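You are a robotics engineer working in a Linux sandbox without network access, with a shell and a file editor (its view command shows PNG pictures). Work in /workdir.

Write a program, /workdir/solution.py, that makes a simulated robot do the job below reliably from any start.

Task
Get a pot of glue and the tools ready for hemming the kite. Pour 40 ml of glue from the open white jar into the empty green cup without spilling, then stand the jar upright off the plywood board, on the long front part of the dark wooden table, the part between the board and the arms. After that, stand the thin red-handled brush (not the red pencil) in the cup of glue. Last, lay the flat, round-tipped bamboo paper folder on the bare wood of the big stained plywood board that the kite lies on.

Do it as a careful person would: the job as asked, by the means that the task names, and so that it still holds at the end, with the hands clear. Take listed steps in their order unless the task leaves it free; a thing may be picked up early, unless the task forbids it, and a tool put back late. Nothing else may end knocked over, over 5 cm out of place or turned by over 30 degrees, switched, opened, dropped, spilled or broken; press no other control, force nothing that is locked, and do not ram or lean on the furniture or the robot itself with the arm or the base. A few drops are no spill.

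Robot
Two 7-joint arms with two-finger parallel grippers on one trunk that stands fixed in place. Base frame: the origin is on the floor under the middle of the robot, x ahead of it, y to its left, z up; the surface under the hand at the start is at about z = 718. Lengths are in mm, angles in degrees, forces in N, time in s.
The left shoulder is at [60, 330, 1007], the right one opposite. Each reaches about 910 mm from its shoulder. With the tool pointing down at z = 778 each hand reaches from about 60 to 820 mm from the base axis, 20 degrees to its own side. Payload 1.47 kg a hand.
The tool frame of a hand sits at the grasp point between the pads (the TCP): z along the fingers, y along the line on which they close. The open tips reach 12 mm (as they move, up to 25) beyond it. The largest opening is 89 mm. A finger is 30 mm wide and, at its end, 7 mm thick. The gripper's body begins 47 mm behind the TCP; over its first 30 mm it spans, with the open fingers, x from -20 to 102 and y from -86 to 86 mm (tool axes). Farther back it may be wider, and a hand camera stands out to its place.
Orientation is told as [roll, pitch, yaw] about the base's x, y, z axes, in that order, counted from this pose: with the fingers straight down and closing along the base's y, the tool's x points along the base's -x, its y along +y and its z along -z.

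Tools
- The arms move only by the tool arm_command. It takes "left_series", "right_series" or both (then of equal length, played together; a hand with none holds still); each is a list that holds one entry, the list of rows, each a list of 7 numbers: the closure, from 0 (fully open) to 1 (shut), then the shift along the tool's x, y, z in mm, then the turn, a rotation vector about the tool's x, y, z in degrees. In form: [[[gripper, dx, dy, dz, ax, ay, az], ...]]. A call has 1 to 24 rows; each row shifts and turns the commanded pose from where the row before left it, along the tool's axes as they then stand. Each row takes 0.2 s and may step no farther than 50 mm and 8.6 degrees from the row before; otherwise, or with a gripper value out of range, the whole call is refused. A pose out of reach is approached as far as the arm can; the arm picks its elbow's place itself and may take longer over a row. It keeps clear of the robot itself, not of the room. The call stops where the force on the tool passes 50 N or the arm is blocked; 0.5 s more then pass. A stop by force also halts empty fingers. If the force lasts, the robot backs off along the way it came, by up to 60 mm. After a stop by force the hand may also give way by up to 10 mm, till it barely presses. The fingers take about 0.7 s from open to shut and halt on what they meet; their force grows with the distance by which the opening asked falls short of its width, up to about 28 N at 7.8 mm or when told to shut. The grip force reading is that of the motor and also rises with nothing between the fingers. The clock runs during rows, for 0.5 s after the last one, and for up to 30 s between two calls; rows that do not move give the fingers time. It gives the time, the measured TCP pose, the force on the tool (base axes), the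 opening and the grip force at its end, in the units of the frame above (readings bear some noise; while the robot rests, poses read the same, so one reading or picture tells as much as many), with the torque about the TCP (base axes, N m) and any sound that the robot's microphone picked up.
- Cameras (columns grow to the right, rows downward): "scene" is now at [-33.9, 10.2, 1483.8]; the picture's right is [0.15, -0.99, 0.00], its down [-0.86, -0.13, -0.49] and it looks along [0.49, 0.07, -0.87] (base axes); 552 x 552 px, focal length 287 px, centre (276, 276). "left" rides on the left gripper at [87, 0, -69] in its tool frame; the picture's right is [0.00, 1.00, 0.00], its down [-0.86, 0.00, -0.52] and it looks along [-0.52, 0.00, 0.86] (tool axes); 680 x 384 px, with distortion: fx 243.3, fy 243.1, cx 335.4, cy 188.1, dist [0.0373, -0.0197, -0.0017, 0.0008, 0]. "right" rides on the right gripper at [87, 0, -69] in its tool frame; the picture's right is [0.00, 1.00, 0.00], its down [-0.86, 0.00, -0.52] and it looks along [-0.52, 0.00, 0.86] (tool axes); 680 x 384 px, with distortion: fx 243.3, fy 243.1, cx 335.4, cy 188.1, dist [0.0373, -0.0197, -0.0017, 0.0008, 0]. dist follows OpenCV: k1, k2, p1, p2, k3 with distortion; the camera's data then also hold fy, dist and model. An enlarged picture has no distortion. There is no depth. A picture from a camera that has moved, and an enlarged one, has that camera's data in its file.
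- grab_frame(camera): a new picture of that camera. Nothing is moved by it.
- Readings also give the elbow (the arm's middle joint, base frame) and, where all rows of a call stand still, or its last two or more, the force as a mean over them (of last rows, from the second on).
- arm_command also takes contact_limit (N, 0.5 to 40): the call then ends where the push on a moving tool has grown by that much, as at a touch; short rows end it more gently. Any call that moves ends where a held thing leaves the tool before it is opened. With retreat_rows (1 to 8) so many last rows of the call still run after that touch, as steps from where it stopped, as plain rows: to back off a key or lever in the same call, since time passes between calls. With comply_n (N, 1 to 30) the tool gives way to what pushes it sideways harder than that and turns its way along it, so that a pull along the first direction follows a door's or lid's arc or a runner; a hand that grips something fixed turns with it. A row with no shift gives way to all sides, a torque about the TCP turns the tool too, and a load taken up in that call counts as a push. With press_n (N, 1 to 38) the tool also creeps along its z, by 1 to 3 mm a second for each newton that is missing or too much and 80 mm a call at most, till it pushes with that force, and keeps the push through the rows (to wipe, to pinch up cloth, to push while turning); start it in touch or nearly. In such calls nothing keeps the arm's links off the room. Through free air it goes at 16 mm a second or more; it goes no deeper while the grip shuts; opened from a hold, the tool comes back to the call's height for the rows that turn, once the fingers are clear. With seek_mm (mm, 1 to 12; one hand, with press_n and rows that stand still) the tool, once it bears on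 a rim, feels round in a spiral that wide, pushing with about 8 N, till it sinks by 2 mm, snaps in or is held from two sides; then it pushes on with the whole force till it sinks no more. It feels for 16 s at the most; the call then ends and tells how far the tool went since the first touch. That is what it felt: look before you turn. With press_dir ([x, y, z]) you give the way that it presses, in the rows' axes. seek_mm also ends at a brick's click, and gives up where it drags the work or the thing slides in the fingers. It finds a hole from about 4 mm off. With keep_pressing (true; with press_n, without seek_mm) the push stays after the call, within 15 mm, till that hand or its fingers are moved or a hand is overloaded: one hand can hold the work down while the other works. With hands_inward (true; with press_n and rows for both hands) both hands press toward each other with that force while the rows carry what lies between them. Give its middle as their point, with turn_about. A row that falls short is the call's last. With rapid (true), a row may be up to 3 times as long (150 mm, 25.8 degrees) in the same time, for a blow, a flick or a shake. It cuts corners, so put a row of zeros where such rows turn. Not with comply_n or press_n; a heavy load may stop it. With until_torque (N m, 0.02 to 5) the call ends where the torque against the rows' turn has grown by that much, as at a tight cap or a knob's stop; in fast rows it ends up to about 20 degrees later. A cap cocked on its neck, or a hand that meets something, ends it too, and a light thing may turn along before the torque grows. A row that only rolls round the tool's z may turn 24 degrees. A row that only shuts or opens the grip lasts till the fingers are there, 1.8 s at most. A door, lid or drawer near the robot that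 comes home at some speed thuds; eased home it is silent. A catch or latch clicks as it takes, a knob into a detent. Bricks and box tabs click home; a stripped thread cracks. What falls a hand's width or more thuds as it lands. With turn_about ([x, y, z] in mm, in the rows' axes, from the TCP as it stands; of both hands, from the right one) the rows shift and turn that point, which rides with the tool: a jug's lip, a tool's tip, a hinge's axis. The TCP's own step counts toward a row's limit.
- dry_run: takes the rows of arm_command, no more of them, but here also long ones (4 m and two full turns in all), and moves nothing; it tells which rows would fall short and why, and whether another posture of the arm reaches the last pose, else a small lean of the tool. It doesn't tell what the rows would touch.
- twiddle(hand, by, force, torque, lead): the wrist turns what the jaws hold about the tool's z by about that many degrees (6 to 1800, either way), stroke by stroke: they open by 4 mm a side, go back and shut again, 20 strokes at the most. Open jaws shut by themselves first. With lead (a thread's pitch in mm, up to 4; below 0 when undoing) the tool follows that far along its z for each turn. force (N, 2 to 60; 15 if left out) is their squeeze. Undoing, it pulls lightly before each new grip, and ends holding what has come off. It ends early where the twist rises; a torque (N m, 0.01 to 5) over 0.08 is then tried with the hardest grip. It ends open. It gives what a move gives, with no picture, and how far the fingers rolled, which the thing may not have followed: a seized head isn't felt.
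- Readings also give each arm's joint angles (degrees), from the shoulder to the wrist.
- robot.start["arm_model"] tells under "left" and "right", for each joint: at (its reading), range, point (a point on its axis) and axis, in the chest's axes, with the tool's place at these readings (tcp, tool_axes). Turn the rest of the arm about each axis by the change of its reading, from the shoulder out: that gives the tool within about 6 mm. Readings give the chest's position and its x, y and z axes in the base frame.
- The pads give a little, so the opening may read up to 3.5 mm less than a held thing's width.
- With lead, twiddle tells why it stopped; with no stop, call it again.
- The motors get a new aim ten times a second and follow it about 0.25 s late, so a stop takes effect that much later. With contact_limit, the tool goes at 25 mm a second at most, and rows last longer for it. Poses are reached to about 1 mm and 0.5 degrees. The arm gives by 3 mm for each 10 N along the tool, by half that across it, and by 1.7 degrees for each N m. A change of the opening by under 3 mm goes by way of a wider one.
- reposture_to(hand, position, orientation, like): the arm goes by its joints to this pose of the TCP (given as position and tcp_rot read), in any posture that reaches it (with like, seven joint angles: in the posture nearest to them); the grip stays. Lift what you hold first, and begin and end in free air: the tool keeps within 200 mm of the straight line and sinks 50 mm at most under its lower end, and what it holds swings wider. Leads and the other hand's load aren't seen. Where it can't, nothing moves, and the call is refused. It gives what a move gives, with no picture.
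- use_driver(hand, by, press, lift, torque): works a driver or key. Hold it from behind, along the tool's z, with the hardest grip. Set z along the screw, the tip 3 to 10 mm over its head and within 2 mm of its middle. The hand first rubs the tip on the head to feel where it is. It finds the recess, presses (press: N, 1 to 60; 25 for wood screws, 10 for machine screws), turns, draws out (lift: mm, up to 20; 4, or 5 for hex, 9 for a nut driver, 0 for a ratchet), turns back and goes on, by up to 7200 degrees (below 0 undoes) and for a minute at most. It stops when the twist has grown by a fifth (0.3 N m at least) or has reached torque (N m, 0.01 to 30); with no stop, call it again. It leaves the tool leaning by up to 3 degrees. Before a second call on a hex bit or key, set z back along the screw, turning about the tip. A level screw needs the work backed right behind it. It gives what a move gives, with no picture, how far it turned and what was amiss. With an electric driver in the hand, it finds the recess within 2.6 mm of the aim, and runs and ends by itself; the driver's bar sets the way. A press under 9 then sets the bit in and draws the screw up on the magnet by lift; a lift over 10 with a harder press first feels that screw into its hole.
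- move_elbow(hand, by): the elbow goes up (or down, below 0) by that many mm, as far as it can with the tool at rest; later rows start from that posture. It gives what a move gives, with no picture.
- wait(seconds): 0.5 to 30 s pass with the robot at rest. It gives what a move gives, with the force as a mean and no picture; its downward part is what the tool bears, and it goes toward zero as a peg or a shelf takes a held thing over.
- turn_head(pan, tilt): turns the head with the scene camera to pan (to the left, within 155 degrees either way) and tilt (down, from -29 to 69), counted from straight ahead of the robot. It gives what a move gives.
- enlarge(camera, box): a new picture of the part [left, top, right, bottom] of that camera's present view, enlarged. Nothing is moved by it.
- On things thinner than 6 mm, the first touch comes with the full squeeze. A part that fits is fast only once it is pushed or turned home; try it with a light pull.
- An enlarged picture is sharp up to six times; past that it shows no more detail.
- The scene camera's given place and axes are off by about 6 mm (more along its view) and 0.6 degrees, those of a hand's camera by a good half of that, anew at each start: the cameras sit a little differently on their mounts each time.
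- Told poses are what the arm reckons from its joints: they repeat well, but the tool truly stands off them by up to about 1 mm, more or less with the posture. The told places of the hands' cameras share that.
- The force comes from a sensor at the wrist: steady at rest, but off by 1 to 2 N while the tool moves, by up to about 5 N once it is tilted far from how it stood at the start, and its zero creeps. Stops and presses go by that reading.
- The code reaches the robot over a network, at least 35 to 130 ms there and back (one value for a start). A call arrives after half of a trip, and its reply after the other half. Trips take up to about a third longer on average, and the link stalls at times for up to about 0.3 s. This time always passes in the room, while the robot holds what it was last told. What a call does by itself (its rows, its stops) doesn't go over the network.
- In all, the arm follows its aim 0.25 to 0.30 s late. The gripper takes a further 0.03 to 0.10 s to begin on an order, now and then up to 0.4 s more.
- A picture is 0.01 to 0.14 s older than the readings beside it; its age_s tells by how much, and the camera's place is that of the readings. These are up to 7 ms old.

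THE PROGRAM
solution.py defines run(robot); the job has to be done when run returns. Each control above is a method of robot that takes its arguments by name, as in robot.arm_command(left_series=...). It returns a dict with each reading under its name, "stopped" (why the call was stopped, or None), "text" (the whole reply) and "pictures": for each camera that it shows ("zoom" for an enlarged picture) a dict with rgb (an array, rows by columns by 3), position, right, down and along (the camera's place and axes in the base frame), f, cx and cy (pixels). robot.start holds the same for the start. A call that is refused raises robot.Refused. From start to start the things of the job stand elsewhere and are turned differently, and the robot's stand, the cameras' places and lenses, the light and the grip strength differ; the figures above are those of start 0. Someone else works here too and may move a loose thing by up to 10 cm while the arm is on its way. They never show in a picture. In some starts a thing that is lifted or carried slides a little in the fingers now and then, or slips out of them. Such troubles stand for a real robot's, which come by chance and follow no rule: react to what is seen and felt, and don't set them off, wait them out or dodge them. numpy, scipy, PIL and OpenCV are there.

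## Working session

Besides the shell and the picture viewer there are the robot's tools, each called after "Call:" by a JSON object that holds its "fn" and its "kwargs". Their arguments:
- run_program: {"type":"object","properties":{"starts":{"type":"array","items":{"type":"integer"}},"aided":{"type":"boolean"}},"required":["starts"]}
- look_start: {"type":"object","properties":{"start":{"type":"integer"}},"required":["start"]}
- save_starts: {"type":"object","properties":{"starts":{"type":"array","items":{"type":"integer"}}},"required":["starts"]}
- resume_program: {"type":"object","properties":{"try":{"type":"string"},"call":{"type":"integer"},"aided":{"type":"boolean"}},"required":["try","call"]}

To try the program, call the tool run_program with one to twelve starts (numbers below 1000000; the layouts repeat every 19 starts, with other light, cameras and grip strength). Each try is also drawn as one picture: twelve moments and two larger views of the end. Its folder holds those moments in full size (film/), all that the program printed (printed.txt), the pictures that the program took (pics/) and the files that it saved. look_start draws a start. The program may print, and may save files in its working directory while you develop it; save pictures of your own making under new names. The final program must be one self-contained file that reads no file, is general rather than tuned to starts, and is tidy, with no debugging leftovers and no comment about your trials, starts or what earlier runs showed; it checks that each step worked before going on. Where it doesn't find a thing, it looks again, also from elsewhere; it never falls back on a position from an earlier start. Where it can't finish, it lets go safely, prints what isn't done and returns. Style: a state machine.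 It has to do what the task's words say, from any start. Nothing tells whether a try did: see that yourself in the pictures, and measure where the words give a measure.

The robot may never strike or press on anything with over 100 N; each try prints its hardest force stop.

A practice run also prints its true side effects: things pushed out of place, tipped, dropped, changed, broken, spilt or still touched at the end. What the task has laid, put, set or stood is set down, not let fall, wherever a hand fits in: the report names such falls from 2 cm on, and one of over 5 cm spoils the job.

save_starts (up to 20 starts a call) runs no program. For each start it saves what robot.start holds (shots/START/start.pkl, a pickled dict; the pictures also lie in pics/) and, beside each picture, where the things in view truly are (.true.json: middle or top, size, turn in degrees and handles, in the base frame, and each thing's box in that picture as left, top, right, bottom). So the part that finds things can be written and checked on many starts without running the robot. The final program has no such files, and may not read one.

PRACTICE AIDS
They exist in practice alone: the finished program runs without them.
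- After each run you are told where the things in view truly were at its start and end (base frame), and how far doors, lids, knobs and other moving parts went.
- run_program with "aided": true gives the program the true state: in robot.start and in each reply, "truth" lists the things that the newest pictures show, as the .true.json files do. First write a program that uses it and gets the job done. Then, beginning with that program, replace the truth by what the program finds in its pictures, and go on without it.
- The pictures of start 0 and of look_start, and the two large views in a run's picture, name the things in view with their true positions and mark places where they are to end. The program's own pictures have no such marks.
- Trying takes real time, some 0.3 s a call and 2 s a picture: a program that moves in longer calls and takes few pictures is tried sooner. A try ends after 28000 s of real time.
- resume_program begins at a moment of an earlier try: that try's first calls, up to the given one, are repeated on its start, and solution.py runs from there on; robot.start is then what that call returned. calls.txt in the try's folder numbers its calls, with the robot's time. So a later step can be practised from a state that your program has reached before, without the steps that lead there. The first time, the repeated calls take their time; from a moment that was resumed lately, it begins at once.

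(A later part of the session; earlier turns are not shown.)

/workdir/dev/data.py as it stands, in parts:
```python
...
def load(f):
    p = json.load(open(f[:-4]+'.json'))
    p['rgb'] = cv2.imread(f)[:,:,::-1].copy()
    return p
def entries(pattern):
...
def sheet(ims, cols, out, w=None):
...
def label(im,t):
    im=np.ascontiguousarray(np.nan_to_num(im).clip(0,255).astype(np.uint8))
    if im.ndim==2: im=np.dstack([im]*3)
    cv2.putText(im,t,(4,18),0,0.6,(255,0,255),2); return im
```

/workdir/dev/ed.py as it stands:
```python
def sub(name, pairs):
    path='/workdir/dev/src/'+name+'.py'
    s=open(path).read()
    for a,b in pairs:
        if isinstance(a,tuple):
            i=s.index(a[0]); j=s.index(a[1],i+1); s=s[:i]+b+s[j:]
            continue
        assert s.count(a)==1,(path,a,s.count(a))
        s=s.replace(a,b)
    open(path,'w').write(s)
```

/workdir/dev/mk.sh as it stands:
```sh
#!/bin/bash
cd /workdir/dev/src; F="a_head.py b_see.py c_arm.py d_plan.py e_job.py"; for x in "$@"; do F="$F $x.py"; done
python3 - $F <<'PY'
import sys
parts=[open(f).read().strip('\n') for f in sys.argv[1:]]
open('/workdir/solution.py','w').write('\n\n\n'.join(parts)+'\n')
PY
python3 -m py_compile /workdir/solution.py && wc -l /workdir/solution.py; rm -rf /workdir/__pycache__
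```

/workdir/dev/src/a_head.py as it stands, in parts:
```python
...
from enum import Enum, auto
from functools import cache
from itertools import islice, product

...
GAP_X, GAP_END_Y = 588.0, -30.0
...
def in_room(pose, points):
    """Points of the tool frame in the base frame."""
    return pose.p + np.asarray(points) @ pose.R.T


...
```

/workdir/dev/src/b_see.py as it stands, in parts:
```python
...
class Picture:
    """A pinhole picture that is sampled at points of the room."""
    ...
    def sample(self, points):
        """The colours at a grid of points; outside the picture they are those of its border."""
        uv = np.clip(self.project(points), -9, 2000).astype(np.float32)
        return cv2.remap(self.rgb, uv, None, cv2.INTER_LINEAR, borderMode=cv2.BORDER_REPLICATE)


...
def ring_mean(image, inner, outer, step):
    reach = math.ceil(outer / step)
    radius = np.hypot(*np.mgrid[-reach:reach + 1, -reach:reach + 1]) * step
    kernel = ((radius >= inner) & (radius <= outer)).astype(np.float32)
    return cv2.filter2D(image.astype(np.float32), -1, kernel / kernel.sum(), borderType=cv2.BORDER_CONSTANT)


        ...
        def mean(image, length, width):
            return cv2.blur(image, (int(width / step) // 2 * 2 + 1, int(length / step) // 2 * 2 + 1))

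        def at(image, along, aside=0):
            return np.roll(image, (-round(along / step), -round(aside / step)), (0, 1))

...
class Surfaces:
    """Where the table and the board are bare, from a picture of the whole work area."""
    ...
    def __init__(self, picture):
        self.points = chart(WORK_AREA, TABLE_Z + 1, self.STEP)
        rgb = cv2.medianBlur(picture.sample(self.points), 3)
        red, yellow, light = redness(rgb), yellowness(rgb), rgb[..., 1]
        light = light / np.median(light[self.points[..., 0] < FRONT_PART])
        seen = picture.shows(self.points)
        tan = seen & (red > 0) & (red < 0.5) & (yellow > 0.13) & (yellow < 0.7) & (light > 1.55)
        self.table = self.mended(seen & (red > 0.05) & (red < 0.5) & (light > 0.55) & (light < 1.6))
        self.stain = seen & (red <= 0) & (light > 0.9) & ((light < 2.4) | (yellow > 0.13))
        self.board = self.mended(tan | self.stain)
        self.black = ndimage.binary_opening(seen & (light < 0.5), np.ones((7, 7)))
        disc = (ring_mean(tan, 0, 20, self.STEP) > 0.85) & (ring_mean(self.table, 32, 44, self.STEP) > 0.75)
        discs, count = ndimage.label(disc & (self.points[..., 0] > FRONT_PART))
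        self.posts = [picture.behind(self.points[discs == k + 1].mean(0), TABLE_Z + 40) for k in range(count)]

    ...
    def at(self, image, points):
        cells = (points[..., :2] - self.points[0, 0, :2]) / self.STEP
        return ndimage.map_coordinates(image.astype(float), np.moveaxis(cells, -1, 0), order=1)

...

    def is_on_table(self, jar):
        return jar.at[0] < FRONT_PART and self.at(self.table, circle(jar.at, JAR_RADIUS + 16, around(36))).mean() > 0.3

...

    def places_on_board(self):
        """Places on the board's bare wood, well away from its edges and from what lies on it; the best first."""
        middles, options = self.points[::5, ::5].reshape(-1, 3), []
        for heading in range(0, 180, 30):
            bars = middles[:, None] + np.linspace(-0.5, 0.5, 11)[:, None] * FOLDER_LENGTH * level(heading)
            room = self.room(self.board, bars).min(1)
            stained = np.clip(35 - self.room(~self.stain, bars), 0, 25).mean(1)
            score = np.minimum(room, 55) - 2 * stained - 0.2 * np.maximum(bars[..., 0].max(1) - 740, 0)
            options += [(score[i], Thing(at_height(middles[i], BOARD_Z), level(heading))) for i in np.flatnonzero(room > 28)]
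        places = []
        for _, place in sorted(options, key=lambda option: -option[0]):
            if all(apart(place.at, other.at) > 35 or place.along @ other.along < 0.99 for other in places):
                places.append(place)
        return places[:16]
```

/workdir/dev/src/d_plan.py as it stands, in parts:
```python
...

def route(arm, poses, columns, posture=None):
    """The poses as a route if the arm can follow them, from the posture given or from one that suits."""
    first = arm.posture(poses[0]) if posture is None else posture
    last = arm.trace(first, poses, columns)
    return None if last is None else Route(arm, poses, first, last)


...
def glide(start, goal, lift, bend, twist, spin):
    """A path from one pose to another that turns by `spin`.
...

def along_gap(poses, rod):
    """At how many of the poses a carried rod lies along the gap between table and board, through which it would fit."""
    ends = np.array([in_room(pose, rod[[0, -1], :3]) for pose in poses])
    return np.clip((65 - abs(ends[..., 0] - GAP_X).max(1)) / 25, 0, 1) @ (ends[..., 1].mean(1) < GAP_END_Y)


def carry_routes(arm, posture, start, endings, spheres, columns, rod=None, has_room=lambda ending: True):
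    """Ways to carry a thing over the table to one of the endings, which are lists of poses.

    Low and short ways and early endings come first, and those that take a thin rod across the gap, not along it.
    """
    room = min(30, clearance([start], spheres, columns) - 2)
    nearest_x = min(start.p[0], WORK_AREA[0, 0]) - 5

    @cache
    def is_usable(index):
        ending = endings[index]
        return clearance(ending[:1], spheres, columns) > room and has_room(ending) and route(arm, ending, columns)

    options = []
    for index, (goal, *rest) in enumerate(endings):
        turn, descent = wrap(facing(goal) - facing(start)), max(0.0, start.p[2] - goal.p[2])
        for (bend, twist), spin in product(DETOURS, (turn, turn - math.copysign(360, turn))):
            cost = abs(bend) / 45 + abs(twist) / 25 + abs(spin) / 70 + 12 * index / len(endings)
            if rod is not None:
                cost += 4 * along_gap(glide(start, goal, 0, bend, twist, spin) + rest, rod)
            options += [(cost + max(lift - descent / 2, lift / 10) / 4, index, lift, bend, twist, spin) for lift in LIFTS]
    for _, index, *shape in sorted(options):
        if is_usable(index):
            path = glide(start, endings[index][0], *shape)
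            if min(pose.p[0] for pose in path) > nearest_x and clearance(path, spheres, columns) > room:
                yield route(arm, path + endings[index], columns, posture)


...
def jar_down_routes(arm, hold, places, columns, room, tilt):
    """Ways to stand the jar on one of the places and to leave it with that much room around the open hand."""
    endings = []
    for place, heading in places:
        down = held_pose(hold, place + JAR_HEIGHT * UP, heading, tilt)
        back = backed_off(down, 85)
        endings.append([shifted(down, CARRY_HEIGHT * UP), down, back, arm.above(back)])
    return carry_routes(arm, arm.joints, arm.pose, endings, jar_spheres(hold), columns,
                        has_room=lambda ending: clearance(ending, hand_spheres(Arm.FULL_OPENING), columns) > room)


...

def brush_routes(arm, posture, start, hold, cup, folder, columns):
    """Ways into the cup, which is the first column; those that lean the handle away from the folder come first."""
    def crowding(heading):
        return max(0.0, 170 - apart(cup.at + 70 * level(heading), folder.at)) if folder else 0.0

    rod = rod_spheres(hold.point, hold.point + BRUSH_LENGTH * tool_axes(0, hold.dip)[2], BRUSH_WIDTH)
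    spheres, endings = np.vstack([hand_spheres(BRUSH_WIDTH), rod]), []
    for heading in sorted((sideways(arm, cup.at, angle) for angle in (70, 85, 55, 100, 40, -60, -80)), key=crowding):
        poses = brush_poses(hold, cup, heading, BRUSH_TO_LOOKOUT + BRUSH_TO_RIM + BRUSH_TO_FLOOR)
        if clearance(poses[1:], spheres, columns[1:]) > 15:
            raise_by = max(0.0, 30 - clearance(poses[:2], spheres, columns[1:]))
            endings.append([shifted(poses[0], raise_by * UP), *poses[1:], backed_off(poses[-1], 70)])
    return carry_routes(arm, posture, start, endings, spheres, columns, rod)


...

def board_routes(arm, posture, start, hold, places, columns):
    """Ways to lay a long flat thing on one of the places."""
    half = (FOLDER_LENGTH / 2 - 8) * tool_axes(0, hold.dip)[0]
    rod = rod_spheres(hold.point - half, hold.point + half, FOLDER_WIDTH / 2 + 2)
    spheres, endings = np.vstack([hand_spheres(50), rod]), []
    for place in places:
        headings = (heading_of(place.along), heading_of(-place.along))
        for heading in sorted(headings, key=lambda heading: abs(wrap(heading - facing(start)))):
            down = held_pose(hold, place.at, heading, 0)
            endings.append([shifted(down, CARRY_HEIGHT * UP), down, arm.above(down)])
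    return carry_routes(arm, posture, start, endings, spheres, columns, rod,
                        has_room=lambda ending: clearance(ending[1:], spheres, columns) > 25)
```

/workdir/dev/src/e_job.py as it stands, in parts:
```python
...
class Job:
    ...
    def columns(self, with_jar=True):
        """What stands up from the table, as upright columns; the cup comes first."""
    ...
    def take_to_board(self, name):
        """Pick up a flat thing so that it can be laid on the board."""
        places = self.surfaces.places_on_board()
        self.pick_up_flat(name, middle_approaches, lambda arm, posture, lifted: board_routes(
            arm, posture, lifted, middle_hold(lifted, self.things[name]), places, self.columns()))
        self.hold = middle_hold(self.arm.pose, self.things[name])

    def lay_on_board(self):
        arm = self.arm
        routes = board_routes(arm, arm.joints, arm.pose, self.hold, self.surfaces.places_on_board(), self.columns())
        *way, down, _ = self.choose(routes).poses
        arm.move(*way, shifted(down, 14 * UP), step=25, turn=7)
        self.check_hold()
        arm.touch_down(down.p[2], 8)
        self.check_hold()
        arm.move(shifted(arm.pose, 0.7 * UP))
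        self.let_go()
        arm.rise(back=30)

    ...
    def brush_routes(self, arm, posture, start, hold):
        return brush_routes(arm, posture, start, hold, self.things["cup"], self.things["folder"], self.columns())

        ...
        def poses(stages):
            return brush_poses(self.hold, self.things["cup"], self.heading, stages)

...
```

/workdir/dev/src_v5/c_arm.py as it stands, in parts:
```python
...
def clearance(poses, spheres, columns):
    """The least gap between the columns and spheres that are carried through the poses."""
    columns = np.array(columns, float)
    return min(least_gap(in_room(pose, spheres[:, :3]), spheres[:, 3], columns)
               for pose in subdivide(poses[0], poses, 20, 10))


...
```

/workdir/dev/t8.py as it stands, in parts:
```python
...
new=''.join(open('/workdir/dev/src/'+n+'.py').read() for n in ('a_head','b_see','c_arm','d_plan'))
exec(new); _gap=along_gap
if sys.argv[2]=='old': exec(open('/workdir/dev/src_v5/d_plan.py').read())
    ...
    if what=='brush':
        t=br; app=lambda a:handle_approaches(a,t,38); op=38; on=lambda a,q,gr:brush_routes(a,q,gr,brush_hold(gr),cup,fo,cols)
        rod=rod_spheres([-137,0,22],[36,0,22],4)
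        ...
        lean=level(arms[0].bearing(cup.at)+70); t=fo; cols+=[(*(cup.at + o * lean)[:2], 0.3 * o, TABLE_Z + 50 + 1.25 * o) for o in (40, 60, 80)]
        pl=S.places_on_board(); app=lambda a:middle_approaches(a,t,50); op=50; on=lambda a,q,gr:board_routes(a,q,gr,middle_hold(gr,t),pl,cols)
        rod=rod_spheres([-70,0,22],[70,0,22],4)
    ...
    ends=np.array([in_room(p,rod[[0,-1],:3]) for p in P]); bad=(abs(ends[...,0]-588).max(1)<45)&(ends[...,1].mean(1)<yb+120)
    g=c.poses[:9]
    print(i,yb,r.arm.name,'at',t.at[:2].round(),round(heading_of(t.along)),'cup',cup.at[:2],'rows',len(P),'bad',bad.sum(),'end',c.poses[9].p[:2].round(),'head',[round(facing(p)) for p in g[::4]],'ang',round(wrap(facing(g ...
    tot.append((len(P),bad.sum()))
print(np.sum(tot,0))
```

```bash
cd /workdir; python3 - <<'EOF'
import sys; sys.path.insert(0,'dev')
from ed import sub
sub('a_head',[('from functools import cache\n','from functools import cache, partial\n')])
sub('b_see',[
('''        self.black = ndimage''','''        self.paper = ring_mean(seen & (light > 2.2) & (yellow < 0.17), 0, 20, self.STEP) > 0.2
        self.black = ndimage'''),
('''    def is_on_table(self, jar):''','''    def hazard(self, rod, poses):
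        """At how many of the poses a carried rod is over paper, or lies along the gap between table and board."""
        rods = np.array([in_room(pose, rod[:, :3]) for pose in poses])
        along_gap = np.clip((65 - abs(rods[..., 0] - GAP_X).max(1)) / 25, 0, 1) * (rods[..., 1].mean(1) < GAP_END_Y)
        return np.sum(along_gap + 0.7 * self.at(self.paper, rods).mean(1))

    def is_on_table(self, jar):'''),
])
sub('d_plan',[
(('def along_gap','    room = min(30'),'''def carry_routes(arm, posture, start, endings, spheres, columns, has_room=lambda ending: True, hazard=None):
    """Ways to carry a thing over the table to one of the endings, which are lists of poses.

    Low and short ways over safe ground and early endings come first.
    """
'''),
('''            if rod is not None:
                cost += 4 * along_gap(glide(start, goal, 0, bend, twist, spin) + rest, rod)
''','''            if hazard:
                cost += 4 * hazard(glide(start, goal, 0, bend, twist, spin) + rest[:-1])
'''),
('has_room=lambda ending: clearance(ending, hand','lambda ending: clearance(ending, hand'),
('def brush_routes(arm, posture, start, hold, cup, folder, columns):','def brush_routes(arm, posture, start, hold, cup, folder, surfaces, columns):'),
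('endings, spheres, columns, rod)\n','endings, spheres, columns, hazard=partial(surfaces.hazard, rod))\n'),
('''def board_routes(arm, posture, start, hold, places, columns):
    """Ways to lay a long flat thing on one of the places."""''','''def board_routes(arm, posture, start, hold, surfaces, columns):
    """Ways to lay a long flat thing on the bare wood of the board."""'''),
('    for place in places:\n        headings','    for place in surfaces.places_on_board:\n        headings'),
('''columns, rod,
                        has_room=lambda ending: clearance(ending[1:], spheres, columns) > 25)''','''columns,
                        lambda ending: clearance(ending[1:], spheres, columns) > 25, partial(surfaces.hazard, rod))'''),
])
sub('a_head',[('import cache, partial','import cache, cached_property, partial')])
sub('b_see',[('    def places_on_board(self):','    @cached_property\n    def places_on_board(self):')])
sub('e_job',[
('''        places = self.surfaces.places_on_board()
''',''),
('self.things[name]), places, self.columns()))','self.things[name]), self.surfaces, self.columns()))'),
('self.hold, self.surfaces.places_on_board(), self.columns())','self.hold, self.surfaces, self.columns())'),
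('''        return brush_routes(arm, posture, start, hold, self.things["cup"], self.things["folder"], self.columns())''',
'''        cup, folder = self.things["cup"], self.things["folder"]
        return brush_routes(arm, posture, start, hold, cup, folder, self.surfaces, self.columns())'''),
])
import re
for f in ('t5','t8'):
    s=open(f'dev/{f}.py').read()
    s=s.replace('cup,fo,cols)','cup,fo,S,cols)').replace('pl=S.places_on_board()','pl=S').replace('; _gap=along_gap','')
    if f=='t8':
        s=s.replace("g=c.poses[:9]","g=c.poses[:9]; pap=S.at(S.paper,np.array([in_room(p,rod[:,:3]) for p in P])).mean(1).sum()").replace("'bad',bad.sum(),","'bad',bad.sum(),'paper',round(pap,1),").replace("(len(P),bad.sum())","(len(P),bad.sum(),pap)")
    open(f'dev/{f}.py','w').write(s)
EOF
(python3 dev/t8.py brush new > /tmp/o1 &  python3 dev/t8.py folder new > /tmp/o2; wait); cat /tmp/o1 /tmp/o2
cat > /tmp/c4.py <<'EOF'
import sys; sys.path.insert(0,'/workdir/dev')
from data import *
exec(''.join(open(f'/workdir/dev/src/{n}.py').read()+'\n' for n in ('a_head','b_see')))
ims=[]
for e in entries('02[46]*'):
    if e['camera']=='scene' and e['state']=='SURVEY' and e['done']==2 and e['k']==1 and len(ims)<12:
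        p=Picture(load(e['file'])); S=Surfaces(p); im=p.sample(S.points); im[S.paper]=im[S.paper]*0.5+[127,0,0]
        ims.append(label(im[::-1,::-1],e['run'][-3:]))
sheet(ims,4,'/tmp/map.png')
EOF
python3 /tmp/c4.py
```

```text
0 -180.0 right at [ 677. -249.] -84 cup [528.  60.] rows 25 bad 0 paper 0.0 end [638. -98.] head [96, 110, 125] ang 85 zmax 788 t 0.1
1 -280.0 right at [ 627. -349.] 93 cup [510. -57.] rows 49 bad 1 paper 8.7 end [ 497. -250.] head [-87, 0, 86] ang 55 zmax 788 t 0.2
2 -280.0 right at [ 694. -445.] 90 cup [564. -68.] rows 43 bad 0 paper 3.3 end [ 490. -246.] head [-90, -11, 67] ang 40 zmax 788 t 0.1
3 -180.0 right at [ 661. -213.] 78 cup [417.  80.] rows 57 bad 0 paper 0.0 end [582. -20.] head [-102, 23, 149] ang 100 zmax 788 t 0.2
4 -230.0 right at [ 673. -248.] -85 cup [528.  18.] rows 25 bad 0 paper 0.0 end [ 629. -146.] head [95, 108, 122] ang 85 zmax 788 t 0.1
5 -230.0 right at [ 695. -368.] -69 cup [557. -12.] rows 41 bad 0 paper 5.7 end [ 499. -196.] head [111, 147, 73] ang 40 zmax 788 t 0.1
6 -280.0 right at [678. -75.] -83 cup [474. -81.] rows 39 bad 0 paper 5.5 end [ 511. -270.] head [97, 44, 101] ang 70 zmax 788 t 0.1
7 -230.0 right at [ 656. -344.] -40 cup [366.  -5.] rows 33 bad 0 paper 0.0 end [ 494. -149.] head [140, 136, 132] ang 85 zmax 788 t 0.1
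8 -230.0 right at [ 659. -314.] 91 cup [501.  -2.] rows 49 bad 3 paper 0.4 end [ 602. -166.] head [-89, 16, 122] ang 85 zmax 788 t 0.2
9 -230.0 right at [ 649. -291.] 124 cup [525.  17.] rows 41 bad 0 paper 0.0 end [ 481. -171.] head [-56, 10, 77] ang 40 zmax 788 t 0.2
10 -180.0 right at [ 668. -268.] -108 cup [495.  20.] rows 33 bad 0 paper 0.0 end [ 640. -107.] head [72, 105, 139] ang 100 zmax 788 t 0.1
11 -230.0 right at [ 632. -151.] 68 cup [504. -15.] rows 57 bad 0 paper 0.4 end [ 641. -151.] head [-112, 12, 135] ang 100 zmax 788 t 0.3
12 -230.0 right at [ 645. -303.] 79 cup [546.  -3.] rows 49 bad 0 paper 0.0 end [ 639. -172.] head [-101, 9, 119] ang 85 zmax 788 t 0.1
13 -230.0 right at [ 636. -218.] -79 cup [519. -26.] rows 25 bad 5 paper 0.0 end [ 611. -196.] head [101, 110, 119] ang 85 zmax 788 t 0.1
14 -230.0 right at [ 626. -157.] 81 cup [325.  -9.] rows 49 bad 4 paper 0.6 end [ 423. -175.] head [-99, 11, 120] ang 70 zmax 788 t 0.2
15 -230.0 right at [682.  33.] -80 cup [555. -23.] rows 33 bad 2 paper 0.0 end [ 644. -199.] head [100, 108, 117] ang 85 zmax 787 t 0.1
16 -280.0 right at [ 718. -416.] 93 cup [330. -37.] rows 49 bad 0 paper 2.8 end [ 419. -208.] head [-87, 15, 117] ang 70 zmax 788 t 0.2
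17 -230.0 right at [630. -94.] 103 cup [492.  14.] rows 49 bad 0 paper 0.2 end [ 637. -114.] head [-77, 31, 139] ang 100 zmax 788 t 0.2
18 -180.0 right at [657.  13.] 92 cup [369.  70.] rows 49 bad 0 paper 0.2 end [472. -93.] head [-88, 17, 122] ang 70 zmax 788 t 0.1
[795.          15.          27.67837997]
0 -180.0 right at [ 488. -126.] -5 cup [528.  60.] rows 28 bad 0 paper 0.0 end [674. -42.] head [-5, 7, -90] ang -130 zmax 785 t 0.4
1 -280.0 right at [ 341. -164.] -176 cup [510. -57.] rows 44 bad 0 paper 0.0 end [ 674. -262.] head [-176, 47, -90] ang -121 zmax 785 t 0.4
2 -280.0 right at [ 465. -119.] -82 cup [564. -68.] rows 30 bad 0 paper 0.2 end [706. -40.] head [-82, -11, 60] ang 33 zmax 785 t 0.4
3 -180.0 right at [511.  93.] -101 cup [417.  80.] rows 20 bad 0 paper 0.0 end [674.   3.] head [-101, -96, -90] ang -139 zmax 785 t 0.3
4 -230.0 right at [ 378. -330.] -99 cup [528.  18.] rows 28 bad 0 paper 1.0 end [694. -22.] head [-99, -20, 60] ang 23 zmax 785 t 0.4
5 -230.0 right at [369.  30.] -177 cup [557. -12.] rows 44 bad 0 paper 0.0 end [ 674. -242.] head [-177, 47, -90] ang -123 zmax 785 t 0.9
6 -280.0 right at [ 322. -359.] -144 cup [474. -81.] rows 28 bad 0 paper 0.1 end [694. -62.] head [-144, -132, -120] ang -151 zmax 785 t 0.3
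7 -230.0 right at [ 264. -219.] -37 cup [366.  -5.] rows 28 bad 0 paper 0.0 end [694. -22.] head [-37, 12, 60] ang 13 zmax 785 t 0.3
8 -230.0 right at [ 441. -195.] -107 cup [501.  -2.] rows 36 bad 0 paper 2.1 end [ 674. -242.] head [-107, -8, 90] ang 53 zmax 785 t 0.4
9 -230.0 left at [ 311. -230.] -170 cup [525.  17.] rows 30 bad 0 paper 0.0 end [654. -62.] head [-170, 175, -90] ang -56 zmax 785 t 2.1
10 -180.0 left at [ 347. -256.] -157 cup [495.  20.] rows 29 bad 0 paper 0.0 end [674. -42.] head [-157, -178, -90] ang -55 zmax 785 t 0.3
11 -230.0 right at [ 239. -169.] -40 cup [504. -15.] rows 32 bad 0 paper 0.0 end [ 674. -242.] head [-40, -10, -90] ang -125 zmax 785 t 0.3
12 -230.0 right at [ 438. -130.] 151 cup [546.  -3.] rows 28 bad 0 paper 0.0 end [ 674. -242.] head [151, 176, 90] ang 56 zmax 785 t 0.3
13 -230.0 right at [344. -85.] 57 cup [519. -26.] rows 26 bad 0 paper 0.0 end [ 694. -242.] head [57, 4, 60] ang 26 zmax 785 t 0.3
14 -230.0 left at [ 230. -267.] 78 cup [325.  -9.] rows 33 bad 0 paper 0.0 end [694. -22.] head [78, 14, 60] ang 112 zmax 785 t 0.3
15 -230.0 right at [280. -97.] 22 cup [555. -23.] rows 33 bad 0 paper 0.4 end [ 674. -242.] head [22, 1, 90] ang 58 zmax 785 t 0.3
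16 -280.0 right at [ 334. -262.] -159 cup [330. -37.] rows 36 bad 0 paper 0.0 end [694. -62.] head [-159, -50, 60] ang 13 zmax 785 t 0.3
17 -230.0 right at [ 338. -138.] 117 cup [492.  14.] rows 28 bad 0 paper 0.0 end [ 654. -102.] head [117, 158, 90] ang 51 zmax 785 t 0.4
18 -180.0 right at [494. -64.] 86 cup [369.  70.] rows 18 bad 0 paper 0.0 end [674. -42.] head [86, 88, 90] ang 38 zmax 785 t 0.3
[579.           0.           3.83595795]
```

View /tmp/map.png

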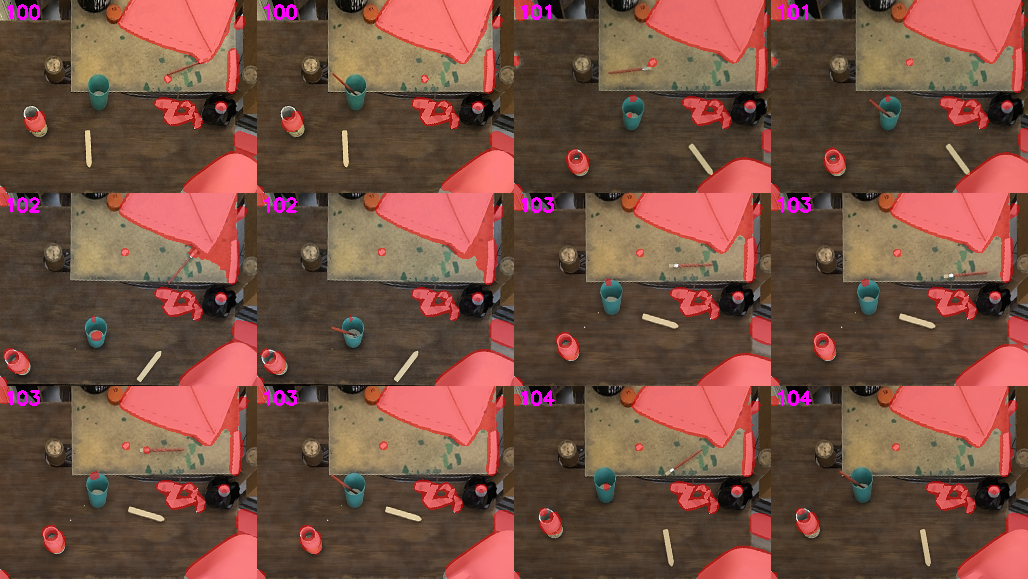

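```bash
cd /workdir; dev/mk.sh z_log
```

```text
1751 /workdir/solution.py
```

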